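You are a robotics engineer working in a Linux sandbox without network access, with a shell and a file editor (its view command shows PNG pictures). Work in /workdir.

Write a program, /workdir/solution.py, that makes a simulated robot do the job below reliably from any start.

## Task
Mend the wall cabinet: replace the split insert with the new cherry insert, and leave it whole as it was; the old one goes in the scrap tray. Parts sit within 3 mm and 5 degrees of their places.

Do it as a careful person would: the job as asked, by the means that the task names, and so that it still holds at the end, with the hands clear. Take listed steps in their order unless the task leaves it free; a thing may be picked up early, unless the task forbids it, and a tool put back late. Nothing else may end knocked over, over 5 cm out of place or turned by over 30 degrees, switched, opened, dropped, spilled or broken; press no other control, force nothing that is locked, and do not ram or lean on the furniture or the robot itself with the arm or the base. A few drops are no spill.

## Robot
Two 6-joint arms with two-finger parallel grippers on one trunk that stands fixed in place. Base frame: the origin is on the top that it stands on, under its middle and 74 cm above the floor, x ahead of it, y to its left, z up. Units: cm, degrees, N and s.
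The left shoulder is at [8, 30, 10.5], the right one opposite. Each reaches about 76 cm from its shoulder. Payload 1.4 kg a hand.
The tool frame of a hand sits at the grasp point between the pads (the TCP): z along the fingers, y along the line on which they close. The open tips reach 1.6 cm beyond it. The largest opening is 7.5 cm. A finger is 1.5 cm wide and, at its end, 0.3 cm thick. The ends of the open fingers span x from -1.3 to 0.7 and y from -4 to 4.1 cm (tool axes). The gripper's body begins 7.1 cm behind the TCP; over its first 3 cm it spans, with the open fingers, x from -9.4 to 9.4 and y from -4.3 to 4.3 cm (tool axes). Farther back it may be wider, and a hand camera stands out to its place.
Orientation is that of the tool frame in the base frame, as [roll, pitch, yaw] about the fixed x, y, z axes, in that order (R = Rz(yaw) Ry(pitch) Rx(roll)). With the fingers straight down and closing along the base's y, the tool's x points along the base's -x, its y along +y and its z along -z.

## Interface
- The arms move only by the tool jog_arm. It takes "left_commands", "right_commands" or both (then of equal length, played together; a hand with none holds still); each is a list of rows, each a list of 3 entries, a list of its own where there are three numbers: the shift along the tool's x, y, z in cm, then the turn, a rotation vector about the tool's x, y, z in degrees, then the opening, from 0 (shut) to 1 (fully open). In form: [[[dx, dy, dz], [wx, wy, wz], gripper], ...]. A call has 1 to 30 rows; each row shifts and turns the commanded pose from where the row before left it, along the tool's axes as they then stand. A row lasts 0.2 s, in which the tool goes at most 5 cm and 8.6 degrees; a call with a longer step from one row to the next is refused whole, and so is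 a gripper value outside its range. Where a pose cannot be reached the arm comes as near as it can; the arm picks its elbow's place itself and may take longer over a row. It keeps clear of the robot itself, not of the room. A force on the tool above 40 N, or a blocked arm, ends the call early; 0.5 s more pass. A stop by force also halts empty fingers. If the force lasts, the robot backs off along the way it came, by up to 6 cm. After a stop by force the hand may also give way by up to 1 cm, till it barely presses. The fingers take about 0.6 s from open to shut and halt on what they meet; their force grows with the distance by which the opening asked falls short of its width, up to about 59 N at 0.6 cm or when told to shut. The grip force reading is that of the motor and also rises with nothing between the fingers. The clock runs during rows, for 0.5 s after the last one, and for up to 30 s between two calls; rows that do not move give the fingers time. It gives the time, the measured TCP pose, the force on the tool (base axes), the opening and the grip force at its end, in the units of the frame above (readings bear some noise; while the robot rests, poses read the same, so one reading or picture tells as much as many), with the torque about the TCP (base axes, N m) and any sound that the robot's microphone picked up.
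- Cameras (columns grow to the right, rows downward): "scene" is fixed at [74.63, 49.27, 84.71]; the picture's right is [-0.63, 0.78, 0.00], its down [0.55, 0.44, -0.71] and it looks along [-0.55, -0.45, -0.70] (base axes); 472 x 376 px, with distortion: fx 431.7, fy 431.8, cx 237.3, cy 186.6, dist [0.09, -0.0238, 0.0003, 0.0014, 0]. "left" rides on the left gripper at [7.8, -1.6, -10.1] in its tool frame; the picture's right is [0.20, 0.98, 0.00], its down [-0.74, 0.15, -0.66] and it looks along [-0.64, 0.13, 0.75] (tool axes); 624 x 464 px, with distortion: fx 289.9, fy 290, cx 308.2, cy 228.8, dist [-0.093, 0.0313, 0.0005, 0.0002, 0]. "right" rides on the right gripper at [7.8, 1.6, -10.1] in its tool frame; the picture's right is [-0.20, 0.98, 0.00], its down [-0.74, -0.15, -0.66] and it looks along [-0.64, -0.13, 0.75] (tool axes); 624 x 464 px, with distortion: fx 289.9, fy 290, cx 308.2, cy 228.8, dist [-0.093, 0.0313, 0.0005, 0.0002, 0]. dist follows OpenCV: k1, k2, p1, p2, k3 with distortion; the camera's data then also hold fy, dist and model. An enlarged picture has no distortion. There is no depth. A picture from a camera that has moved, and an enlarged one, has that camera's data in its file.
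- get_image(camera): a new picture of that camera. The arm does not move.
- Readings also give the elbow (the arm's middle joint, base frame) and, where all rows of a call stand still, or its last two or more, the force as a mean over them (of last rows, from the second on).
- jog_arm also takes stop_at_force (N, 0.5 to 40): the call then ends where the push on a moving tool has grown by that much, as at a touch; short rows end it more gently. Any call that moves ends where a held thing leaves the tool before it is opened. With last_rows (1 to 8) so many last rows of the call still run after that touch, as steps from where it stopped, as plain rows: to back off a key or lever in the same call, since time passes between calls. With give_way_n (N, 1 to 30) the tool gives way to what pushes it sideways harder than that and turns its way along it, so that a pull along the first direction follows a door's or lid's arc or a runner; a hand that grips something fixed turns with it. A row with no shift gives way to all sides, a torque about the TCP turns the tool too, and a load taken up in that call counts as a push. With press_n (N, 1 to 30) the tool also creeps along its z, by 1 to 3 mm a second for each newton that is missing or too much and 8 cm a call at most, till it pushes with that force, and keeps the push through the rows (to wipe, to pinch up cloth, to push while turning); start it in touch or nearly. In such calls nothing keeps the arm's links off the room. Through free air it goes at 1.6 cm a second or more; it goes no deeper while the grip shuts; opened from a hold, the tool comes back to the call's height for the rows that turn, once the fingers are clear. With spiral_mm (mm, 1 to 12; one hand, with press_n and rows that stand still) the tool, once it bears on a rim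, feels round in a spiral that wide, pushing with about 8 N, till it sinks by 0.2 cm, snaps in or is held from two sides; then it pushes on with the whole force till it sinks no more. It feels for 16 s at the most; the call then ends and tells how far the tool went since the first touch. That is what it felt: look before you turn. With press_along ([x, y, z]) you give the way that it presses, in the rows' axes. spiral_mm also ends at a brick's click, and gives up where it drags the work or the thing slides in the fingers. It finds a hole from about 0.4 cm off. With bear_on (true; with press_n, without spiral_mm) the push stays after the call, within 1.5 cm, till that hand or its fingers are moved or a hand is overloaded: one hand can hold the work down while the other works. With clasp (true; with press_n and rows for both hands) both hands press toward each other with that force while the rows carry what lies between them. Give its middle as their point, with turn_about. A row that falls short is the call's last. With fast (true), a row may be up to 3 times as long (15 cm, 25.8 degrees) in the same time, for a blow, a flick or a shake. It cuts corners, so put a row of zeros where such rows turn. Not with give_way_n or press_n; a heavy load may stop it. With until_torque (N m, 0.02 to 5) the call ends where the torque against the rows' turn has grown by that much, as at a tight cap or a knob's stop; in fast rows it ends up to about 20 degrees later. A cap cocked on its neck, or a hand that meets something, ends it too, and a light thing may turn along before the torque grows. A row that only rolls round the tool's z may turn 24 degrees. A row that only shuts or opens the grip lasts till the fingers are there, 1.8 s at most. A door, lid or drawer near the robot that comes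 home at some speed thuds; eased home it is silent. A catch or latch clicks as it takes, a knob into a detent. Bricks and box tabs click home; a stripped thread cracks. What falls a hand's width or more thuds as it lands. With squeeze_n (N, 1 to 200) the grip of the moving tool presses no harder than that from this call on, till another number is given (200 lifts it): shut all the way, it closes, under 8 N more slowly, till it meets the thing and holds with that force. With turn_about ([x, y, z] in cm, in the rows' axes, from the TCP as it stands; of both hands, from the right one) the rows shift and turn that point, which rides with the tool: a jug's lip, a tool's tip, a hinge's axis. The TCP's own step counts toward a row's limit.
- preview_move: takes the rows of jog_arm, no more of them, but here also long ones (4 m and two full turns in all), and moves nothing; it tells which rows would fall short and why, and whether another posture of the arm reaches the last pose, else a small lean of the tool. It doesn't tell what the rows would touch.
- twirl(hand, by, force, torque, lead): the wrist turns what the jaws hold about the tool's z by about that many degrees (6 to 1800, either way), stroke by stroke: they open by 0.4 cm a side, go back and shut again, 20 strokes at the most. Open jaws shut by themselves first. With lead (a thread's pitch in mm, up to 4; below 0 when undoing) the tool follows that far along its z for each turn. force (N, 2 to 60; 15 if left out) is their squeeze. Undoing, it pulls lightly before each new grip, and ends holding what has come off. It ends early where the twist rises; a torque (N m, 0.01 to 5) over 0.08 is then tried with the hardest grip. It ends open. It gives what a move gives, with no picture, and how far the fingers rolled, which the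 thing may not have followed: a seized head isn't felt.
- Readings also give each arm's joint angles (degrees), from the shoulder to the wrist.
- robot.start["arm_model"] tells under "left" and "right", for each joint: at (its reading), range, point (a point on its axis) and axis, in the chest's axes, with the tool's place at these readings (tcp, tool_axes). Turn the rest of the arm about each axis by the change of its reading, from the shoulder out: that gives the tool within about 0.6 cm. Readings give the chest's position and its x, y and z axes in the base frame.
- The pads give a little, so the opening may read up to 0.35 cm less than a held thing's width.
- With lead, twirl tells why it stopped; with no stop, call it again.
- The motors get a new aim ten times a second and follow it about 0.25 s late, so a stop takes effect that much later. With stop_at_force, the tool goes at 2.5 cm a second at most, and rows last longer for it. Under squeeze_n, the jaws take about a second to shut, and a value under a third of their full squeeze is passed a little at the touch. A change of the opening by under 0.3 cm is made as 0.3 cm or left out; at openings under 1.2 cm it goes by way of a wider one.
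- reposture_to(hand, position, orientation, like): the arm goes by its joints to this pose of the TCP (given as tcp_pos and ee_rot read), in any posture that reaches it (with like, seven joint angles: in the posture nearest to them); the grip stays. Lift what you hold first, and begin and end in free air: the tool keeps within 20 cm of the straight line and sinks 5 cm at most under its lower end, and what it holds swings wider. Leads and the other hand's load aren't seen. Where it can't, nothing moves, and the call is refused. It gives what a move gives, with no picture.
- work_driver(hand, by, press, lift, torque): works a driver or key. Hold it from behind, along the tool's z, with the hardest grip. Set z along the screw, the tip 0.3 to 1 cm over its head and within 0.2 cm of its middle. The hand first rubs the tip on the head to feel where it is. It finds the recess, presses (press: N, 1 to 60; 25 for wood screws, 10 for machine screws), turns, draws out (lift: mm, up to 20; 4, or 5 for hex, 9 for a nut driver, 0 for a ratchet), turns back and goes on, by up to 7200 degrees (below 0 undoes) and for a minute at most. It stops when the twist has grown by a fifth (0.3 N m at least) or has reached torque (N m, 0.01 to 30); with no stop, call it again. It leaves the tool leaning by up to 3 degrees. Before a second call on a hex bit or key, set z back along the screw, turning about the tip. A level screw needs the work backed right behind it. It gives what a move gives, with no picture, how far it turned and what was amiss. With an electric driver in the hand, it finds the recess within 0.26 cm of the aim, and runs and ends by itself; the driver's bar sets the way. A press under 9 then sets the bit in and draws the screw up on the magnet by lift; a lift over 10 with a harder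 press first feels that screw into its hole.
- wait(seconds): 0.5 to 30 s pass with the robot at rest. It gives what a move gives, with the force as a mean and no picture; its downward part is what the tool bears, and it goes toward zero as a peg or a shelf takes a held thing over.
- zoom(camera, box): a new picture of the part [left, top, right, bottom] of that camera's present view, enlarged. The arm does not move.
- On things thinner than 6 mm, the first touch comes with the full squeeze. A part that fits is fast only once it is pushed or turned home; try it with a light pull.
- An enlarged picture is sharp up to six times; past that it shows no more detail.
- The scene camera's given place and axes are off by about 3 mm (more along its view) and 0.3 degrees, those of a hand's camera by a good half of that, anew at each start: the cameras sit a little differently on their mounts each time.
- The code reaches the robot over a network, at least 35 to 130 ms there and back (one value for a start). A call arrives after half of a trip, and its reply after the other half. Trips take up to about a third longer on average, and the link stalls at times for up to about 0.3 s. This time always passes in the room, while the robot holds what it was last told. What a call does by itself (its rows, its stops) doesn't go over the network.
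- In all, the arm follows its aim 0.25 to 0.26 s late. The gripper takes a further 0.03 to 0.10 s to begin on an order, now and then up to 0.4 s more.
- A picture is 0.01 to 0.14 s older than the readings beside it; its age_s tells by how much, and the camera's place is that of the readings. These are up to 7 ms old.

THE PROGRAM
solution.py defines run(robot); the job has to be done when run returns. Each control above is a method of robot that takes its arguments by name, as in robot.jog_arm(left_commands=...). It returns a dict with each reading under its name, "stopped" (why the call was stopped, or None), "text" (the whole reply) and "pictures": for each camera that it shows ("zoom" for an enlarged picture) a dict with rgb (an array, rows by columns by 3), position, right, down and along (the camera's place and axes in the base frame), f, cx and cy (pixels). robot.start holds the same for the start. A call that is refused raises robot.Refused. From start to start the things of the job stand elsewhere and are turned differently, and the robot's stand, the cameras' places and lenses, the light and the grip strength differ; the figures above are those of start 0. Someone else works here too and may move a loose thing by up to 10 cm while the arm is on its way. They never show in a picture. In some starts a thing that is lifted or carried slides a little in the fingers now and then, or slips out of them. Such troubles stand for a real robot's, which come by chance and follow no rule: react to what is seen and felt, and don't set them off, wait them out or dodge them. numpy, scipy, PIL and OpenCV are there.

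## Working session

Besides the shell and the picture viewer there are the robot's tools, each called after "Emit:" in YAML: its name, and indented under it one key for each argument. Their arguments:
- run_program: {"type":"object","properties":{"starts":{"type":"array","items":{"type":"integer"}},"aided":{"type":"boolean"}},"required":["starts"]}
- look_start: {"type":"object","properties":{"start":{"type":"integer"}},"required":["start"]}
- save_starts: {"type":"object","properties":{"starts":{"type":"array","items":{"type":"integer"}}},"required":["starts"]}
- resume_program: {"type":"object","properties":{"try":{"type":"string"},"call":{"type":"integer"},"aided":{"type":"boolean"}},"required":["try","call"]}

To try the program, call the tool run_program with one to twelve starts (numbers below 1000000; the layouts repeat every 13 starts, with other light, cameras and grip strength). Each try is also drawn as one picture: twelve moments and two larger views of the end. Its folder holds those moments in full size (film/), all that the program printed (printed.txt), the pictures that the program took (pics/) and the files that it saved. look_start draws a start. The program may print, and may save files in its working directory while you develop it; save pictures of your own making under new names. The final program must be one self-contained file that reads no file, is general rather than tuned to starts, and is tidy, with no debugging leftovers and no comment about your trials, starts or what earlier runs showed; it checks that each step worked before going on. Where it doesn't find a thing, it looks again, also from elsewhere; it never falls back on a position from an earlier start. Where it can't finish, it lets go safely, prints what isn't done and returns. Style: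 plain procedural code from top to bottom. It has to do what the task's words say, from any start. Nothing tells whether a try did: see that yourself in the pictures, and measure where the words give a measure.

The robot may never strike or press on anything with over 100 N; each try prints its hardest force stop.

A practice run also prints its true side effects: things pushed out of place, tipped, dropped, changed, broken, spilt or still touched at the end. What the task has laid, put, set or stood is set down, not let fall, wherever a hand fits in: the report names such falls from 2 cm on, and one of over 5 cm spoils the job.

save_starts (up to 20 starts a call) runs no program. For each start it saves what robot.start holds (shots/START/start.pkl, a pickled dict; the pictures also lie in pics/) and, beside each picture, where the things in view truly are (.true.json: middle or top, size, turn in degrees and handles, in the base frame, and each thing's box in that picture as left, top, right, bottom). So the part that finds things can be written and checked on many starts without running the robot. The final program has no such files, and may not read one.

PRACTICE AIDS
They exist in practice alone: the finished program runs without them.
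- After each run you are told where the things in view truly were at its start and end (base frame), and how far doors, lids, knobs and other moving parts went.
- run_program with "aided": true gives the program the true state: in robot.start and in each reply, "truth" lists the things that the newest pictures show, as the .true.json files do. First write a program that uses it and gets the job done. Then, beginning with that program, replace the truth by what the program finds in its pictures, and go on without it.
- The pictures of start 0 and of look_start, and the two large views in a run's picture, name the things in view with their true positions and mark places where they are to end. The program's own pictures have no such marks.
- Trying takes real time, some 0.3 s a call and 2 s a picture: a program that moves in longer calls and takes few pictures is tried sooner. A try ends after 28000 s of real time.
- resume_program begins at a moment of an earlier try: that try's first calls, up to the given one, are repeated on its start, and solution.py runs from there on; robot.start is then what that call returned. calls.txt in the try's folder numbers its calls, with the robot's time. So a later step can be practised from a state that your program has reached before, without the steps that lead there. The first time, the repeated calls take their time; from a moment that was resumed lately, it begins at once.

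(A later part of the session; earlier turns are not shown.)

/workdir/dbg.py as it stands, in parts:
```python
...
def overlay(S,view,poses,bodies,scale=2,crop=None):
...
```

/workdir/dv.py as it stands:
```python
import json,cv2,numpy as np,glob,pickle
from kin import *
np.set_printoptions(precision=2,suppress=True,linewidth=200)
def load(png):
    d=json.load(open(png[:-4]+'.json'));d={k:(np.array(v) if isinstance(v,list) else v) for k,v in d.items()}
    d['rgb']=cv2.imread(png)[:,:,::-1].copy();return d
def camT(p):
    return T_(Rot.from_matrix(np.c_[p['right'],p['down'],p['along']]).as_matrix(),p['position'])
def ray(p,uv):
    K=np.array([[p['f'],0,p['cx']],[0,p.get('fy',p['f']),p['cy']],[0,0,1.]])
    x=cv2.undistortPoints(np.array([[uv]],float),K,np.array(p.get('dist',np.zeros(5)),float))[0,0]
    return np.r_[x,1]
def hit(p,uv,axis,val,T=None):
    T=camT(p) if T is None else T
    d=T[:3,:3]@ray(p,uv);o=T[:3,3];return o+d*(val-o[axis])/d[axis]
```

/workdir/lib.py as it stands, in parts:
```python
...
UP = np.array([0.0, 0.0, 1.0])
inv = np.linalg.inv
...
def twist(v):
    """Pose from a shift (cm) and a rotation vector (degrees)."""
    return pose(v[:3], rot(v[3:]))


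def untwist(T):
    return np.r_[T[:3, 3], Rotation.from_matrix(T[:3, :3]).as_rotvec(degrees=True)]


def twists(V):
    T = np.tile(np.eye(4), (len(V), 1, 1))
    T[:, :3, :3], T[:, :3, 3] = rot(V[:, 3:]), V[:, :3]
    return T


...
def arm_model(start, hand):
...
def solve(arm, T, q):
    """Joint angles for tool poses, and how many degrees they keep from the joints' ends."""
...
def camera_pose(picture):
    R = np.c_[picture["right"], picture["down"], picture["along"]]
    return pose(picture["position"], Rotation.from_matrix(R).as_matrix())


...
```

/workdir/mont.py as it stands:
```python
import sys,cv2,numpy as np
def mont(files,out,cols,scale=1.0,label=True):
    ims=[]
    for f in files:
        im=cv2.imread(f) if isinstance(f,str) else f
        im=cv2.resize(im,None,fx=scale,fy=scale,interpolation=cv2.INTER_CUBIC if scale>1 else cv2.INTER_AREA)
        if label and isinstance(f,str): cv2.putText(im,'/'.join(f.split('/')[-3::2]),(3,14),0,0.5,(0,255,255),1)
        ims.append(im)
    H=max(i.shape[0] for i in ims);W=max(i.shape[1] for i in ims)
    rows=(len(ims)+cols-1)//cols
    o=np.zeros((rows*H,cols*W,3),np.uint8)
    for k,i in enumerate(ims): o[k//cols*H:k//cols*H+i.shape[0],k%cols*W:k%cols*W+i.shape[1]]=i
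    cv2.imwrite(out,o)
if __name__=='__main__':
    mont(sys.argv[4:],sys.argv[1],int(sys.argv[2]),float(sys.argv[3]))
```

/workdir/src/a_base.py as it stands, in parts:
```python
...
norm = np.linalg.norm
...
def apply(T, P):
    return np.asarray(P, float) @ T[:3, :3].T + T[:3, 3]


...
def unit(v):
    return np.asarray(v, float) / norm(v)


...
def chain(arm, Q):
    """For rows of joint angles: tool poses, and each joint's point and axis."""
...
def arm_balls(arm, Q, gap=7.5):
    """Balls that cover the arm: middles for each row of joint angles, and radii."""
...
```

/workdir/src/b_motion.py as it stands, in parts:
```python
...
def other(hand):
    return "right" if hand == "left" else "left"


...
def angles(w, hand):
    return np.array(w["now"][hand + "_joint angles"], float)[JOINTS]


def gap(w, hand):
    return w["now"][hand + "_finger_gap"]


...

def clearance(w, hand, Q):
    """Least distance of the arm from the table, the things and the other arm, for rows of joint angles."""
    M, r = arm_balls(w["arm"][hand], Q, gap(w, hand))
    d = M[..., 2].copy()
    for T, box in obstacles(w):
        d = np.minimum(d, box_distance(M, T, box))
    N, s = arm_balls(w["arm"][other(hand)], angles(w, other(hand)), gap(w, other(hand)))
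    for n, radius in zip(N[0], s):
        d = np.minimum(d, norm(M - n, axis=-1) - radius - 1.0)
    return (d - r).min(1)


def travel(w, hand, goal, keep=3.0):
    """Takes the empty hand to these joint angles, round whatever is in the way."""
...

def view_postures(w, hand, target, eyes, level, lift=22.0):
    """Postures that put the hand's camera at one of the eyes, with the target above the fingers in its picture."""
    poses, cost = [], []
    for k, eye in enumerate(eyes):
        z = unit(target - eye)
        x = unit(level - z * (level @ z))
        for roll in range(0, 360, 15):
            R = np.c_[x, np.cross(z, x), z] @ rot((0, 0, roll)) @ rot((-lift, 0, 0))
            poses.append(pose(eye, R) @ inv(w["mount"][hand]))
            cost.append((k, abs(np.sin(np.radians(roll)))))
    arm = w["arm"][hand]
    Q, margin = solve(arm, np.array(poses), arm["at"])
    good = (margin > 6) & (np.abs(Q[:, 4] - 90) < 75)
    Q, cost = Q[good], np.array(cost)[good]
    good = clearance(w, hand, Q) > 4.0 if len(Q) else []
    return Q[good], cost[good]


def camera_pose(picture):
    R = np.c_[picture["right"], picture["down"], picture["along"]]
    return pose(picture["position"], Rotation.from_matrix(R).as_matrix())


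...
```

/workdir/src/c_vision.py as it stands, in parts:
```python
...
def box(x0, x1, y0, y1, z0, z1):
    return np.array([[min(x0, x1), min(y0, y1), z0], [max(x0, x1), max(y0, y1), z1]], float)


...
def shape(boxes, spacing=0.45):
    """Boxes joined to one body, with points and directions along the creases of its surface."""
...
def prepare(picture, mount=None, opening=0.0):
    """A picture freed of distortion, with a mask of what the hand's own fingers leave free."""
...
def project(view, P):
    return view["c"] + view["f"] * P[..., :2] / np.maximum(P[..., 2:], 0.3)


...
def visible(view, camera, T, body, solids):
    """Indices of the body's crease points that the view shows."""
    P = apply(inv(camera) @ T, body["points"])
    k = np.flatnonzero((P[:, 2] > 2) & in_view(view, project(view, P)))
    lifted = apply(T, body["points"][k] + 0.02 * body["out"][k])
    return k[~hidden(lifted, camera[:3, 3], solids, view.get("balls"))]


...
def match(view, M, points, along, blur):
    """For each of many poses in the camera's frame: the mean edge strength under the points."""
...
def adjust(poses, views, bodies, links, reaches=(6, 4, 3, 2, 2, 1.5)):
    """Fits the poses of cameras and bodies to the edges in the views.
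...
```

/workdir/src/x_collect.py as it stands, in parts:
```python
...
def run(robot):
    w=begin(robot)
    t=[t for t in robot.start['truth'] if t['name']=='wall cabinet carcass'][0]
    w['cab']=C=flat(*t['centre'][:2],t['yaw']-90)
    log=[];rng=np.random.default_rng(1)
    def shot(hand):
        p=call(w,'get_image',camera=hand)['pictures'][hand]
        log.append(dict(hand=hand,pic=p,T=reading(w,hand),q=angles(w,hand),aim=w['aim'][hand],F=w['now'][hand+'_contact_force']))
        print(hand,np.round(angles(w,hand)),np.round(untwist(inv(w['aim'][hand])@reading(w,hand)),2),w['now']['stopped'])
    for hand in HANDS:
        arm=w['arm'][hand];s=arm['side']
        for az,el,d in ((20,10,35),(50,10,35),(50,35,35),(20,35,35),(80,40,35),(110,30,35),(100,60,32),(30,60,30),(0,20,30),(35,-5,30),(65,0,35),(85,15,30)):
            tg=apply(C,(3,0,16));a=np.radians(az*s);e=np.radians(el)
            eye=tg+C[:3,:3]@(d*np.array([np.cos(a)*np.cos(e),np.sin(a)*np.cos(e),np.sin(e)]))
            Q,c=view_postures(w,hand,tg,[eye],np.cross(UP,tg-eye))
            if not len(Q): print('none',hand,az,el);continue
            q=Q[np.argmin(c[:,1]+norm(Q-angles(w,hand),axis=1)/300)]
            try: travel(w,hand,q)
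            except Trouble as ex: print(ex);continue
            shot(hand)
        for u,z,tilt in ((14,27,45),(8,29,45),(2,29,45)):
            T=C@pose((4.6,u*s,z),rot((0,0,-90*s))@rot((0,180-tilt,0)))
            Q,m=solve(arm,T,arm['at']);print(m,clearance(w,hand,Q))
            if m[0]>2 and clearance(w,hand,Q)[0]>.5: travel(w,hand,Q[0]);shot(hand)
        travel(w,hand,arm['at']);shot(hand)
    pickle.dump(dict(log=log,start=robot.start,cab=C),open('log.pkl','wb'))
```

View /workdir/v/a.png

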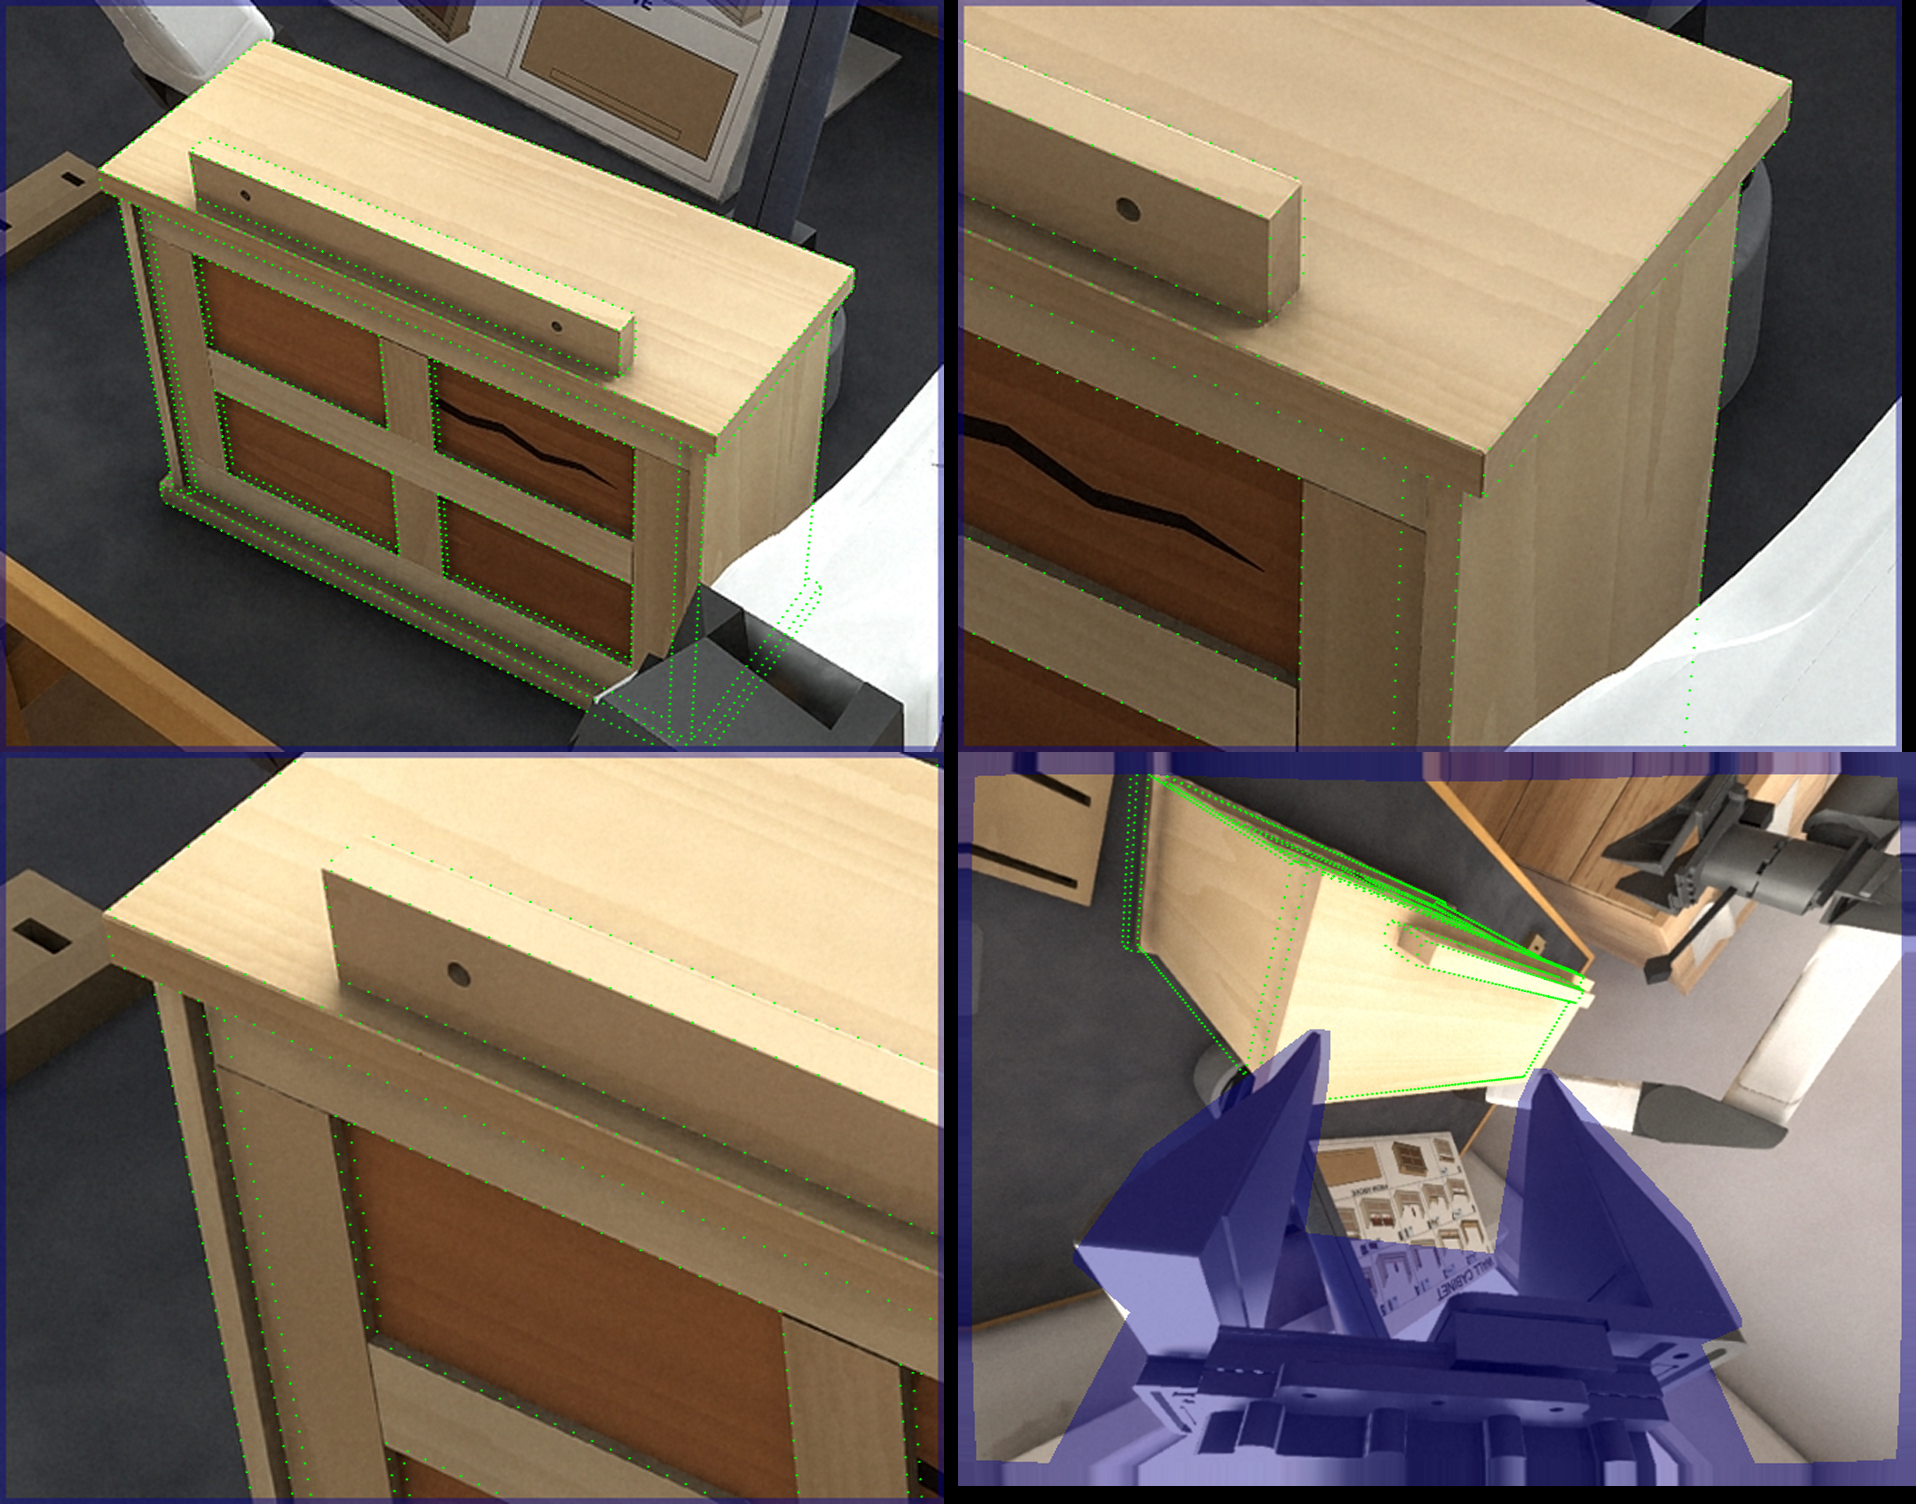

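```bash
cd /workdir && python3 - <<'E'
s=open('src/b_motion.py').read()
a=s.index('def view_postures');b=s.index('def camera_pose')
s=s[:a]+'''def view_posture(w, hand, points, toward, distance, avoid=None):
    """A free posture in which the hand's camera shows the points, as nearly as it can from the wanted side."""
    arm, rng = w["arm"][hand], np.random.default_rng(1)
    lens = prepare(w["robot"].start["pictures"][hand], w["mount"][hand], 7.5 * w["grip"][hand])
    room = cv2.distanceTransform(lens["free"].astype(np.uint8), cv2.DIST_L2, 3)
    low, high = arm["range"][:, 0] + 6, arm["range"][:, 1] - 6
    low[[0, 4]], high[[0, 4]] = (-90, 15), (110, 165)
    Q = rng.uniform(low, high, (30000, 6))
    for spread in (12, 8, 5, 3, 0):
        T = chain(arm, Q)[0] @ w["mount"][hand]
        uv = project(lens, (points - T[:, None, :3, 3]) @ T[:, :3, :3])
        edge = room[uv[..., 1].clip(0, room.shape[0] - 1).astype(int), uv[..., 0].clip(0, room.shape[1] - 1).astype(int)]
        ahead = ((points - T[:, None, :3, 3]) * T[:, None, :3, 2]).sum(2) > 3
        sight = T[:, :3, 3] - points.mean(0)
        far = norm(sight, axis=1)
        cost = 8 * (1 - ahead * np.minimum(edge / 25, 1)).mean(1) + 2 * np.abs(np.log(far / distance))
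        cost += np.degrees(np.arccos((sight @ unit(toward) / far).clip(-1, 1))) / 25
        cost += norm(Q - angles(w, hand), axis=1) / 500
        Q, cost = Q[np.argsort(cost)[:1200]], np.sort(cost)[:1200]
        cost += 2 * np.maximum(0, 4.0 - clearance(w, hand, Q, avoid))
        best = Q[np.argsort(cost)[:60]]
        Q = np.r_[best, np.clip(np.repeat(best, 100, 0) + spread * rng.normal(size=(6000, 6)), low, high)]
    return best[0]


'''+s[b:]
s=s.replace('def clearance(w, hand, Q):','def clearance(w, hand, Q, avoid=None):').replace('''    N, s = arm_balls(w["arm"][other(hand)], angles(w, other(hand)), gap(w, other(hand)))
    for n, radius in zip(N[0], s):
''','''    N, s = arm_balls(w["arm"][other(hand)], angles(w, other(hand)) if avoid is None else avoid, gap(w, other(hand)))
    for n, radius in zip(N.reshape(-1, 3), np.tile(s, len(N))):
''')
open('src/b_motion.py','w').write(s)
s=open('src/x_collect.py').read()
a=s.index('        for az,el');b=s.index('        for u,z,tilt')
s=s[:a]+'''        pts=apply(C,[(x,y,z) for x in(-5,5) for y in(-15,0,15) for z in(8,22)])
        for az,el,d in ((20,10,35),(50,35,30),(20,35,35),(80,40,35),(110,30,35),(130,20,40),(100,60,32),(30,60,30),(0,0,30),(65,0,35),(85,15,30),(20,10,35),(140,40,35),(20,10,35)):
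            a=np.radians(az*s);e=np.radians(el)
            q=view_posture(w,hand,pts,C[:3,:3]@np.array([np.cos(a)*np.cos(e),np.sin(a)*np.cos(e),np.sin(e)]),d)
            try: travel(w,hand,q)
            except Trouble as ex: print(ex);continue
            shot(hand)
'''+s[b:]
s=s.replace('((14,27,45),(8,29,45),(2,29,45))','((14,29,55),(8,29,45),(2,29,45))')
open('src/x_collect.py','w').write(s)
E
cat src/a_base.py src/b_motion.py src/c_vision.py src/x_collect.py > solution.py
```

```text
(no output)
```

Emit:
run_program:
  starts: [0,8]
  aided: true

```text
start 0: the program ran to its end; ended at 228 s after 79 calls; force stops 0; side effects: none; picture: runs/005_start0/film.png
truly, at the start (base frame, cm): wall cabinet carcass middle [18.6, -2.9, 10.7], turned 97.0 degrees; long rail middle [23.2, -2.4, 2.2], turned 97.0 degrees; long rail middle [23.2, -2.4, 19.6], turned 97.0 degrees; tenoned rail middle [23.2, -2.4, 10.9], turned 97.0 degrees; long stile middle [24.8, -15.5, 10.9], turned -83.0 degrees; short muntin middle [23.2, -2.4, 6.6], turned 97.0 degrees; long stile middle [21.6, 10.7, 10.9], turned 97.0 degrees; short muntin middle [23.2, -2.4, 15.2], turned 97.0 degrees; cherry insert middle [24.0, -8.9, 6.5], turned 97.0 degrees; cherry insert middle [22.4, 4.1, 6.5], turned 97.0 degrees; cherry insert middle [24.0, -8.9, 15.1], turned 97.0 degrees; cherry insert middle [29.0, 22.2, 3.7], turned 90.0 degrees; cabinet top board middle [18.6, -2.9, 22.4], turned 97.0 degrees; split insert middle [22.4, 4.1, 15.1], turned 97.0 degrees; scrap tray top [21.7, 36.5, 0.4], turned 90.0 degrees; scrap tray middle [21.7, 36.5, 1.1], turned 90.0 degrees
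truly, at the end (base frame, cm): wall cabinet carcass middle [18.6, -2.9, 10.7], turned 97.0 degrees; long rail middle [23.2, -2.4, 2.2], turned 97.0 degrees; long rail middle [23.2, -2.4, 19.6], turned 97.0 degrees; tenoned rail middle [23.2, -2.4, 10.9], turned 97.0 degrees; long stile middle [24.8, -15.5, 10.9], turned -83.0 degrees; short muntin middle [23.2, -2.4, 6.6], turned 97.0 degrees; long stile middle [21.6, 10.7, 10.9], turned 97.0 degrees; short muntin middle [23.2, -2.4, 15.2], turned 97.0 degrees; cherry insert middle [24.0, -8.9, 6.5], turned 97.0 degrees; cherry insert middle [22.4, 4.1, 6.5], turned 97.0 degrees; cherry insert middle [24.0, -8.9, 15.1], turned 97.0 degrees; cherry insert middle [29.0, 22.2, 3.7], turned 90.0 degrees; cabinet top board middle [18.6, -2.9, 22.4], turned 97.0 degrees; split insert middle [22.4, 4.1, 15.1], turned 97.0 degrees; scrap tray top [21.7, 36.5, 0.4], turned 90.0 degrees; scrap tray middle [21.7, 36.5, 1.1], turned 90.0 degrees
. -107.] [-0.04  0.04  0.1   0.07 -0.2  -0.12] None
left [ 57. -35.  94.  74.  72.  38.] [ 0.01  0.1  -0.05  0.08 -0.1   0.39] None
left [ 25. -74. 116.  82.  54.  42.] [-0.02  0.08 -0.05 -0.09 -0.02  0.03] None
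left [ 26. -11.  84.  82.  42.  45.] [ 0.18  0.4   0.08 -0.25 -0.2   0.05] None
left [  70.  -16.   78.   82.   86. -105.] [-0.08 -0.16  0.09  0.12 -0.28 -0.25] None
left [  74.  -17.   81.   81.   89. -103.] [-0.02 -0.2   0.19 -0.04 -0.21  0.16] None
left [ -20.  -80.  144.   75.   20. -104.] [ 0.03 -0.06  0.    0.43  0.19  0.02] None
left [   5.  -81.  135.   66.   35. -113.] [-0.08 -0.07  0.05 -0.08  0.08 -0.37] None
left [ 32.  -4.  78.  82.  62. -97.] [-0.15 -0.09  0.08 -0.19 -0.1   0.34] None
left [ 71. -27.  84.  75.  86.  58.] [-0.13 -0.03  0.11 -0.23  0.13  0.23] None
left [  1.  24.  90.  78.  34. 112.] [ 0.22  0.1   0.14  0.52 -0.27  1.03] None
[17.8223048] [3.34422603]
left [ 28. -26.  97.  70.  48. -39.] [-0.08  0.04  0.04  0.03 -0.   -0.4 ] None
[18.26082488] [3.21714755]
left [ 46. -14.  86.  69.  64. -28.] [ 0.29 -0.1   0.08  0.4  -0.1   0.  ] None
[22.95428565] [3.21713815]
left [ 54.  -4.  79.  65.  69. -22.] [ 0.43 -0.06  0.06  0.5   0.1  -0.  ] None
left [ 0. 25. 75. 80. 89.  0.] [-0.25 -0.1  -0.3   0.32 -0.76  0.46] None
right [ -8.  13. 102.  82.  40. 108.] [-0.01  0.09  0.1   0.16 -0.42 -0.66] None
right [-14.   4. 107.  82.  36. 102.] [-0.08  0.03  0.09 -0.03 -0.63  0.37] None
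right [-13.   5. 107.  82.  36. 102.] [ 0.06 -0.2  -0.11 -0.27  0.34  0.11] None
no free way for the right arm
no free way for the right arm
no free way for the right arm
right [  94.  -40.  101.   81.  111. -113.] [ 0.33 -0.12  0.08  0.11  0.1   0.52] None
right [  83.  -32.   95.   82.  105. -112.] [ 0.09 -0.02  0.07 -0.09  0.45 -0.29] None
right [  2.  25.  98.  82.  38. 111.] [ 0.11 -0.15 -0.09 -0.32 -0.26 -0.87] None
right [-30.   5. 129.  81.  39.  98.] [ 0.12  0.02  0.05 -0.26  0.36 -0.23] None
right [-41. -11. 140.  82.  36.  92.] [-0.02  0.08  0.04 -0.01 -0.21  0.06] None
right [ -9.  10. 105.  81.  40. 110.] [-0.02 -0.33 -0.13 -0.09  0.4  -0.33] None
right [ 77. -35.  88.  82.  93.  46.] [-0.14  0.21  0.02 -0.4  -0.23  0.2 ] None
right [ -7.  14. 104.  82.  39. 107.] [-0.07 -0.16 -0.13 -0.32 -0.13 -0.71] None
[-17.90986213] [3.34432944]
[-0.76496132] [3.21616682]
[9.89713814] [3.21700957]
right [ 43.  -4.  76.  78.  55. -44.] [ 0.2   0.08  0.08 -0.31  0.2   0.5 ] None
right [ 1. 26. 73. 82. 90.  0.] [-0.11  0.17 -0.2  -0.1  -0.39 -0.21] None

start 8: the program ran to its end; ended at 211 s after 82 calls; force stops 1, the hardest at 64 N; side effects: none; picture: runs/005_start8/film.png
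truly, at the start (base frame, cm): wall cabinet carcass middle [17.7, -0.5, 10.7], turned 67.0 degrees; long rail middle [21.9, -2.3, 2.2], turned 67.0 degrees; tenoned rail middle [21.9, -2.3, 10.9], turned 67.0 degrees; long stile middle [16.6, -14.4, 10.9], turned -113.0 degrees; short muntin middle [21.9, -2.3, 6.6], turned 67.0 degrees; long stile middle [27.1, 9.8, 10.9], turned 67.0 degrees; short muntin middle [21.9, -2.3, 15.2], turned 67.0 degrees; cherry insert middle [19.3, -8.3, 6.5], turned 67.0 degrees; cherry insert middle [24.5, 3.7, 6.5], turned 67.0 degrees; cherry insert middle [19.3, -8.3, 15.1], turned 67.0 degrees; cherry insert middle [34.0, 27.2, 3.7], turned 90.0 degrees; cabinet top board middle [17.7, -0.5, 22.4], turned 67.0 degrees; split insert middle [24.5, 3.7, 15.1], turned 67.0 degrees; scrap tray top [26.7, 41.5, 0.4], turned 90.0 degrees; scrap tray middle [26.7, 41.5, 1.1], turned 90.0 degrees; cotton rag middle [62.0, -68.5, 14.3], its own corners [[74.4, -55.6, 14.1], [50.3, -55.8, 14.2], [49.8, -81.3, 14.1], [74.5, -81.4, 14.2]], 96% lying open
truly, at the end (base frame, cm): wall cabinet carcass middle [17.6, -0.4, 10.7], turned 67.0 degrees; long rail middle [21.8, -2.3, 2.2], turned 67.0 degrees; tenoned rail middle [21.8, -2.3, 10.9], turned 67.0 degrees; long stile middle [16.6, -14.4, 10.9], turned -114.0 degrees; short muntin middle [21.8, -2.3, 6.6], turned 67.0 degrees; long stile middle [27.1, 9.8, 10.9], turned 67.0 degrees; short muntin middle [21.8, -2.3, 15.2], turned 67.0 degrees; cherry insert middle [19.2, -8.3, 6.5], turned 66.0 degrees; cherry insert middle [24.5, 3.7, 6.5], turned 67.0 degrees; cherry insert middle [19.2, -8.3, 15.1], turned 66.0 degrees; cherry insert middle [34.0, 27.2, 3.7], turned 90.0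 degrees; cabinet top board middle [17.6, -0.4, 22.4], turned 66.0 degrees; split insert middle [24.5, 3.7, 15.1], turned 66.0 degrees; scrap tray top [26.7, 41.5, 0.4], turned 90.0 degrees; scrap tray middle [26.7, 41.5, 1.1], turned 90.0 degrees; cotton rag middle [62.0, -68.5, 14.3], its own corners [[74.4, -55.6, 14.1], [50.3, -55.8, 14.2], [49.8, -81.3, 14.1], [74.5, -81.4, 14.2]], 96% lying open
  10.] [-0.01 -0.08  0.05  0.24 -0.02 -0.35] None
left [  83.  -29.   94.   81.  109. -108.] [-0.25 -0.29  0.09  0.05 -0.24 -0.25] None
left [  95.  -43.  102.   80.  117. -113.] [ 0.06 -0.13  0.15  0.28 -0.42 -0.36] None
left [  2.  17.  94.  81.  38. 106.] [ 0.02  0.11  0.05  0.61 -0.58  0.98] None
left [-16. -10. 123.  82.  39. 112.] [ 0.13  0.11  0.14 -0.12 -0.05  0.45] None
left [-18. -13. 125.  82.  39. 112.] [ 0.08 -0.01  0.15 -0.51  0.01  0.14] None
left [  3.  21.  94.  82.  36. 107.] [-0.28  0.12  0.03  0.24 -0.12 -0.  ] None
left [ 55. -34.  88.  82.  68.  21.] [-0.06  0.05  0.14 -0.14 -0.09 -0.19] None
left [  3.  19.  94.  81.  40. 110.] [-0.05  0.03 -0.21  0.81 -0.1   0.84] None
[-23.9539033] [3.34420965]
[-9.39060093] [3.21697303]
[0.76391746] [3.2170981]
left [ 0. 25. 76. 80. 89.  0.] [-0.1   0.12  0.1   0.41 -0.04 -0.23] None
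right [  13.   -2.   94.   81.   47. -106.] [ 0.11 -0.08 -0.07 -0.08  0.36  0.32] None
right [ 94. -63. 110.  84. 106. -82.] [ 0.33  0.51 -0.03 -0.96  0.78  0.14] None
right [ 97. -62. 109.  81. 112. -82.] [ 0.25  0.21 -0.23  0.04  1.09  1.49] None
right [ 88. -59. 107.  81. 105. -80.] [ 0.12 -0.37  0.03  0.93  0.51  1.15] None
right [ 80. -40.  91.  81.  94.  60.] [-0.21 -0.07 -0.13  0.02 -0.48  0.28] None
right [ 85. -51.  92.  83.  98.  64.] [ 0.04 -0.7  -0.3   2.07  0.21  0.1 ] None
right [ 74. -25.  82.  81.  98.  75.] [ 0.42 -0.1   0.04  0.14 -0.02 -0.93] None
right [ 80. -22.  82.  82. 104. -80.] [-0.06  0.17  0.09 -0.17  0.1   0.41] None
right [  12.    7.   98.   82.   40. -112.] [-0.23 -0.01 -0.1   0.18  0.31 -0.56] None
right [107. -82. 124.  84. 120. -35.] [ 0.61  0.14 -0.12 -0.1   1.48  0.03] None
right [ 90. -72. 117.  82. 109. -48.] [0.29 0.18 0.09 0.27 0.19 1.07] None
right [ 28. -27.  71.  88.  40. -92.] [-22.01   4.51 -12.65  20.35 -11.39 -20.88] None
right [149. -40.  76.  86. 153.   2.] [-4.310e+00 -9.000e-02 -9.130e+00 -2.857e+01 -2.426e+01 -9.972e+01] None
right [ 29. -17. 113.  67.  11. -90.] [-16.49   5.93   4.46  -2.83 -39.77  -1.23] None
[19.34835672] [-6.10536802]
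[19.20604662] [1.41393876]
right [ 32. -20. 118.  63.   7. -87.] [-0.  0.  0. -0.  0. -0.] stopped in row 4 (right hand): the force on the tool passed its limit at 64 N (the readings are from after the stop); the commanded pose is now the measured one
[24.64196341] [3.21716869]
right [ 57. -16.  88.  63.  83.  -8.] [-0.05  0.    0.21  0.13 -0.   -0.57] None
right [ 0. 25. 74. 82. 91.  1.] [-0.02 -0.28 -0.19  0.85 -0.58  0.07] None
```

```bash
cd /workdir && cat >> src/c_vision.py <<'E'


def draw(rng, spread, count):
    """Random twists with that spread (sizes or a covariance), the null twist first."""
    root = np.diag(spread) if np.ndim(spread) == 1 else np.linalg.cholesky(spread)
    V = rng.normal(size=(count, 6)) @ root.T
    V[0] = 0
    return V


def search(score, spread, blurs=(8, 4, 2, 1), count=4000, keep=3):
    """The few distinct twists within about that spread that score best, refined from coarse to fine."""
    rng = np.random.default_rng(2)
    V, scale = draw(rng, spread, count), 0.3
    for blur in blurs:
        V = V[np.argsort(-score(V, blur))]
        heads = V[:60] if blur != blurs[-1] else V[:1]
        if blur != blurs[-1]:
            V = np.r_[heads, np.repeat(heads, 30, 0) + scale * draw(rng, spread, 30 * len(heads))]
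            scale *= 0.55
    root = np.diag(spread) if np.ndim(spread) == 1 else np.linalg.cholesky(spread)
    best = []
    for v in V[:300]:
        if len(best) < keep and all(norm(np.linalg.solve(root, v - u)) > 0.5 for u in best):
            best.append(v)
    return best


def thin(k, most=220):
    return k[np.random.default_rng(3).permutation(len(k))[:most]]
E
cat src/a_base.py src/b_motion.py src/c_vision.py > lib.py
cat > model0.py <<'E'
from lib import *
def model(d):
    car=[box(-6,6,-16,16,0,d['base'])]
    for s in(-1,1):
        car+=[box(d['sb'],d['sf'],s*d['si'],s*d['so'],d['base'],20.5),box(4,5.2,s*d['st'],s*d['si'],d['base'],18.1)]
        car+=[box(4.4,4.8,s*1.3,s*d['st'],3.7,18.1)]
    car+=[box(4,5.2,-d['si'],d['si'],d['base'],3.7),box(4,5.2,-d['st'],d['st'],9.5,12.3),box(4,5.2,-1.3,1.3,3.7,18.1),box(4,5.2,-d['si'],d['si'],18.1,20.5)]
    car+=[box(-6,6,-16,16,20.5,d['top']),box(d['r0'],d['r1'],-d['rl'],d['rl'],d['top'],24.3)]
    return shape(car)
d=dict(base=1.2,sb=-5.4,sf=5.7,si=14.2,so=15.4,st=11.8,top=21.7,r0=4,r1=5.2,rl=11)
E
cat > /tmp/a.py <<'E'
import sys,time;sys.path.insert(0,'/workdir')
import dv,dbg,pickle,lib as S
from model0 import *
from mont import mont
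B={'cab':model(d)};b=B['cab']
for run in('005_start0','005_start8'):
  L=pickle.load(open(f'runs/{run}/log.pkl','rb'));C=L['cab'];out=[];res=[]
  for i,e in enumerate(L['log']):
    t0=time.time()
    cam=camera_pose(e['pic']);v=prepare(e['pic'],inv(e['T'])@cam,7.5);v['camera']='h'
    k=thin(visible(v,cam,C,b,[(C,b['boxes'])]))
    if len(k)<50: continue
    sp=np.array([1,1,1,2.5,2.5,2.5])
    R=[]
    for x in search(lambda V,bl:match(v,inv(cam@twists(V))@C,b['points'][k],b['along'][k],bl),sp):
        P,cov,sup=adjust({'cab':C,'h':cam@twist(x)},[v],B,[(None,'cab',C,[1e-3]*6),(None,'h',cam,sp)])
        R.append((sup[0,'cab'][1],P,cov,sup))
    R.sort(key=lambda r:-r[0]);q,P,cov,sup=R[0]
    T=P['h']@inv(cam)@e['T'];arm=arm_model(L['start'],e['hand']);_,Pj,A=chain(arm,e['q'])
    wr=Pj[0,3]-Pj[0,0];rad=wr@np.cross(A[0,1],UP)
    print(i,e['hand'][0],e['q'].round(),untwist(inv(e['T'])@T),np.round([r[0] for r in R],2),int(sup[0,'cab'][0]),np.sqrt(np.diag(cov['h','h'])).max().round(2),'r %.0f'%rad)
    res.append(dict(hand=e['hand'],q=e['q'],T=e['T'],cam0=cam,cam=P['h'],cov=cov['h','h'],fit=q,F=e['F'],i=i))
    if run=='005_start0' and i in(0,2,5,8,10,14,18,22,24):out.append(dbg.overlay(S,v,P,B,.92))
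  pickle.dump((L['start'],C,res),open(f'/tmp/{run}.pkl','wb'))
  if out:mont(out,'v/a.png',3,1)
print(time.time()-t0)
E
python3 /tmp/a.py
```

```text
0 l [  2.  29.  90.  78.  33. 111.] [-0.21 -0.29  0.05 -0.05 -0.02 -1.19] [0.8 0.8 0.8] 905 0.09 r 39
1 l [  48.  -12.   77.   82.   73. -101.] [-0.12 -0.48  0.44  1.09  0.36 -0.7 ] [0.78 0.78 0.78] 1066 0.04 r 16
2 l [ 56. -20.  79.  80.  81. -96.] [-0.16 -0.51  0.48  1.2   0.34 -0.37] [0.75 0.75 0.75] 971 0.04 r 11
3 l [  79.  -54.  110.   76.   94. -107.] [-0.28 -0.57  0.24  0.81  0.14  0.09] [0.82 0.82 0.82] 453 0.08 r -2
4 l [ 57. -35.  94.  74.  72.  38.] [ 0.48  0.22  0.31 -1.34  0.31 -0.13] [0.7 0.7 0.7] 658 0.05 r 5
5 l [ 25. -74. 116.  82.  54.  42.] [ 0.4   0.36  0.22 -0.75 -0.27 -0.45] [0.67 0.67 0.66] 749 0.08 r -12
6 l [ 26. -11.  84.  82.  42.  45.] [ 0.07  0.23  0.47 -1.09  0.04 -0.93] [0.81 0.81 0.81] 402 0.11 r 18
7 l [  70.  -16.   78.   82.   86. -105.] [-0.29 -0.55  0.58  1.36  0.13 -0.34] [0.77 0.77 0.72] 856 0.07 r 14
8 l [  74.  -17.   81.   81.   89. -103.] [-0.25 -0.53  0.62  1.38  0.16 -0.14] [0.77 0.66 0.65] 750 0.07 r 14
9 l [ -20.  -80.  144.   75.   20. -104.] [ 0.01 -0.32  0.18 -0.58  0.22 -0.78] [0.82 0.82 0.82] 204 0.58 r -5
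10 l [   5.  -81.  135.   66.   35. -113.] [-0.06 -0.54  0.14 -0.17 -0.09 -0.67] [0.74 0.74 0.74] 318 0.14 r -8
11 l [ 32.  -4.  78.  82.  62. -97.] [ 0.07 -0.33  0.33  0.83  0.4  -0.92] [0.76 0.76 0.76] 965 0.06 r 22
12 l [ 71. -27.  84.  75.  86.  58.] [ 0.32  0.43  0.6  -1.82  0.07 -0.03] [0.67 0.67 0.67] 775 0.05 r 8
13 l [  1.  24.  90.  78.  34. 112.] [-0.16 -0.15  0.28 -0.26 -0.14 -0.95] [0.78 0.78 0.77] 941 0.08 r 38
14 l [ 28. -26.  97.  70.  48. -39.] [ 0.26 -0.16  0.29 -0.09  0.89 -1.1 ] [0.8 0.8 0.8] 176 0.23 r 11
15 l [ 46. -14.  86.  69.  64. -28.] [ 0.41 -0.24  0.26 -0.5   1.34 -0.5 ] [0.72 0.72 0.72] 179 0.39 r 17
16 l [ 54.  -4.  79.  65.  69. -22.] [ 0.58 -0.1   0.36 -0.35  1.42 -0.74] [0.71 0.71 0.71] 173 0.36 r 22
18 r [ -8.  13. 102.  82.  40. 108.] [-0.21  0.14  0.02 -0.1  -0.43  1.05] [0.79 0.78 0.78] 1018 0.06 r 33
19 r [-14.   4. 107.  82.  36. 102.] [-0.16  0.04 -0.01 -0.08 -0.48  1.01] [0.77 0.77 0.77] 974 0.06 r 29
20 r [-13.   5. 107.  82.  36. 102.] [-0.2   0.13 -0.13 -0.25 -0.32  1.11] [0.77 0.77 0.77] 986 0.06 r 29
21 r [  94.  -40.  101.   81.  111. -113.] [-0.43  0.05 -0.17  0.1   0.7   0.97] [0.84 0.84 0.84] 313 0.23 r 3
22 r [  83.  -32.   95.   82.  105. -112.] [-0.66 -0.05  0.01 -0.25  1.13  0.49] [0.85 0.85 0.85] 378 0.2 r 7
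23 r [  2.  25.  98.  82.  38. 111.] [-0.2   0.12  0.06 -0.29 -0.53  1.1 ] [0.72 0.72 0.7 ] 951 0.09 r 37
24 r [-30.   5. 129.  81.  39.  98.] [-0.19  0.24 -0.14 -0.11 -0.05  1.05] [0.71 0.71 0.69] 853 0.06 r 26
25 r [-41. -11. 140.  82.  36.  92.] [-0.39  0.02 -0.21 -0.24  0.2   1.06] [0.66 0.55 0.47] 743 0.06 r 20
26 r [ -9.  10. 105.  81.  40. 110.] [-0.21  0.19 -0.08 -0.25 -0.32  1.13] [0.74 0.74 0.74] 990 0.06 r 31
27 r [ 77. -35.  88.  82.  93.  46.] [ 0.24 -0.1   0.    0.99 -0.49  1.26] [0.59 0.51 0.36] 740 0.07 r 3
28 r [ -7.  14. 104.  82.  39. 107.] [-0.18  0.11  0.   -0.14 -0.5   0.97] [0.71 0.69 0.69] 1043 0.06 r 33
29 r [ 43.  -4.  76.  78.  55. -44.] [ 0.11  0.2  -0.16  1.58  0.8   0.77] [0.82 0.82 0.81] 172 0.32 r 21
0 l [  5.  21.  90.  82.  40. 111.] [-0.25 -0.02  0.88  0.27 -2.34  2.38] [0.7 0.7 0.7] 995 0.05 r 36
1 l [ -1.  12.  92.  82.  38. 108.] [-0.29  0.22  1.01 -0.18 -2.22  2.36] [0.68 0.68 0.68] 1049 0.05 r 32
2 l [ -1.  13.  94.  82.  36. 105.] [-0.33  0.09  0.84  0.07 -2.12  2.28] [0.69 0.69 0.69] 1018 0.05 r 33
3 l [-20. -20. 123.  82.  39. 111.] [-0.34  0.41  1.06 -0.21 -1.86  2.58] [0.68 0.67 0.67] 416 0.11 r 18
4 l [-22. -20. 127.  82.  37. 108.] [-0.33  0.43  1.04 -0.28 -1.86  2.65] [0.66 0.65 0.65] 410 0.11 r 18
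5 l [ 81. -66. 107.  82.  89.  10.] [ 0.56  1.48  0.62 -2.21  1.16  3.95] [0.64 0.63 0.63] 712 0.09 r -11
6 l [  83.  -29.   94.   81.  109. -108.] [ 0.17 -0.07  0.85  2.1   2.3   4.33] [0.73 0.73 0.62] 276 0.34 r 9
7 l [  95.  -43.  102.   80.  117. -113.] [ 0.25 -0.33  0.66  1.79  2.09  4.31] [0.75 0.75 0.75] 502 0.09 r 2
8 l [  2.  17.  94.  81.  38. 106.] [-0.21  0.16  0.97 -0.1  -2.28  2.6 ] [0.69 0.69 0.68] 1060 0.05 r 35
9 l [-16. -10. 123.  82.  39. 112.] [-0.36  0.29  1.03 -0.04 -1.97  2.57] [0.7 0.7 0.7] 679 0.04 r 23
10 l [-18. -13. 125.  82.  39. 112.] [-0.27  0.36  1.03  0.04 -1.91  2.66] [0.68 0.68 0.68] 402 0.09 r 21
11 l [  3.  21.  94.  82.  36. 107.] [-0.3  -0.09  0.83  0.15 -2.15  2.28] [0.67 0.66 0.66] 1012 0.05 r 36
12 l [ 55. -34.  88.  82.  68.  21.] [ 0.25  1.15  1.   -3.2   0.41  3.27] [0.53 0.53 0.42] 684 0.1 r 4
13 l [  3.  19.  94.  81.  40. 110.] [-0.28 -0.06  0.83  0.23 -2.16  2.32] [0.7  0.69 0.69] 988 0.05 r 35
15 r [  13.   -2.   94.   81.   47. -106.] [-0.45 -0.71 -0.19  2.43 -0.25 -7.28] [0.71 0.71 0.52] 917 0.09 r 26
16 r [ 94. -63. 110.  84. 106. -82.] [-1.48 -2.91 -0.86  7.73  0.95 -2.68] [0.23 0.22 0.2 ] 994 0.15 r -8
17 r [ 97. -62. 109.  81. 112. -82.] [-1.01 -2.91 -0.34  7.99 -0.53 -4.02] [0.22 0.21 0.2 ] 1010 0.15 r -8
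18 r [ 88. -59. 107.  81. 105. -80.] [-1.14 -0.73 -1.47  5.51 -1.4  -9.43] [0.19 0.17 0.16] 966 0.16 r -6
19 r [ 80. -40.  91.  81.  94.  60.] [ 0.45  1.   -0.2  -2.13 -2.11 -4.54] [0.65 0.65 0.65] 594 0.07 r 0
20 r [ 85. -51.  92.  83.  98.  64.] [-0.37  1.89 -0.09 -6.3  -0.18 -2.82] [0.65 0.65 0.65] 534 0.1 r -7
21 r [ 74. -25.  82.  81.  98.  75.] [ 1.57  0.8  -0.24 -2.16  0.15 -6.41] [0.72 0.72 0.72] 661 0.05 r 8
22 r [ 80. -22.  82.  82. 104. -80.] [-1.74 -0.76 -0.02  1.37 -0.93 -5.8 ] [0.73 0.73 0.64] 877 0.1 r 11
23 r [  12.    7.   98.   82.   40. -112.] [-0.34 -0.69 -0.02  2.29 -0.29 -7.69] [0.68 0.68 0.52] 889 0.13 r 30
24 r [107. -82. 124.  84. 120. -35.] [-0.27  0.25  1.19 -1.57 -4.2  -0.36] [0.64 0.64 0.64] 708 0.09 r -12
25 r [ 90. -72. 117.  82. 109. -48.] [-2.21  1.96 -1.79  2.42 -7.47 -5.91] [0.37 0.36 0.29] 605 0.14 r -10
26 r [ 28. -27.  71.  88.  40. -92.] [ 4.13 -0.14 -0.69  2.01  7.   -0.72] [0.34 0.33 0.32] 291 0.66 r 3
28 r [ 29. -17. 113.  67.  11. -90.] [-1.44  0.13  0.24 -0.3  -2.65 -8.45] [0.81 0.8  0.65] 243 0.23 r 19
29 r [ 32. -20. 118.  63.   7. -87.] [-0.29  0.48 -0.05 -0.52 -0.15 -8.19] [0.64 0.63 0.54] 254 0.17 r 18
30 r [ 57. -16.  88.  63.  83.  -8.] [-0.64  0.9   0.13 -1.   -1.92 -6.74] [0.75 0.75 0.72] 164 0.4 r 16
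0.010245561599731445
```

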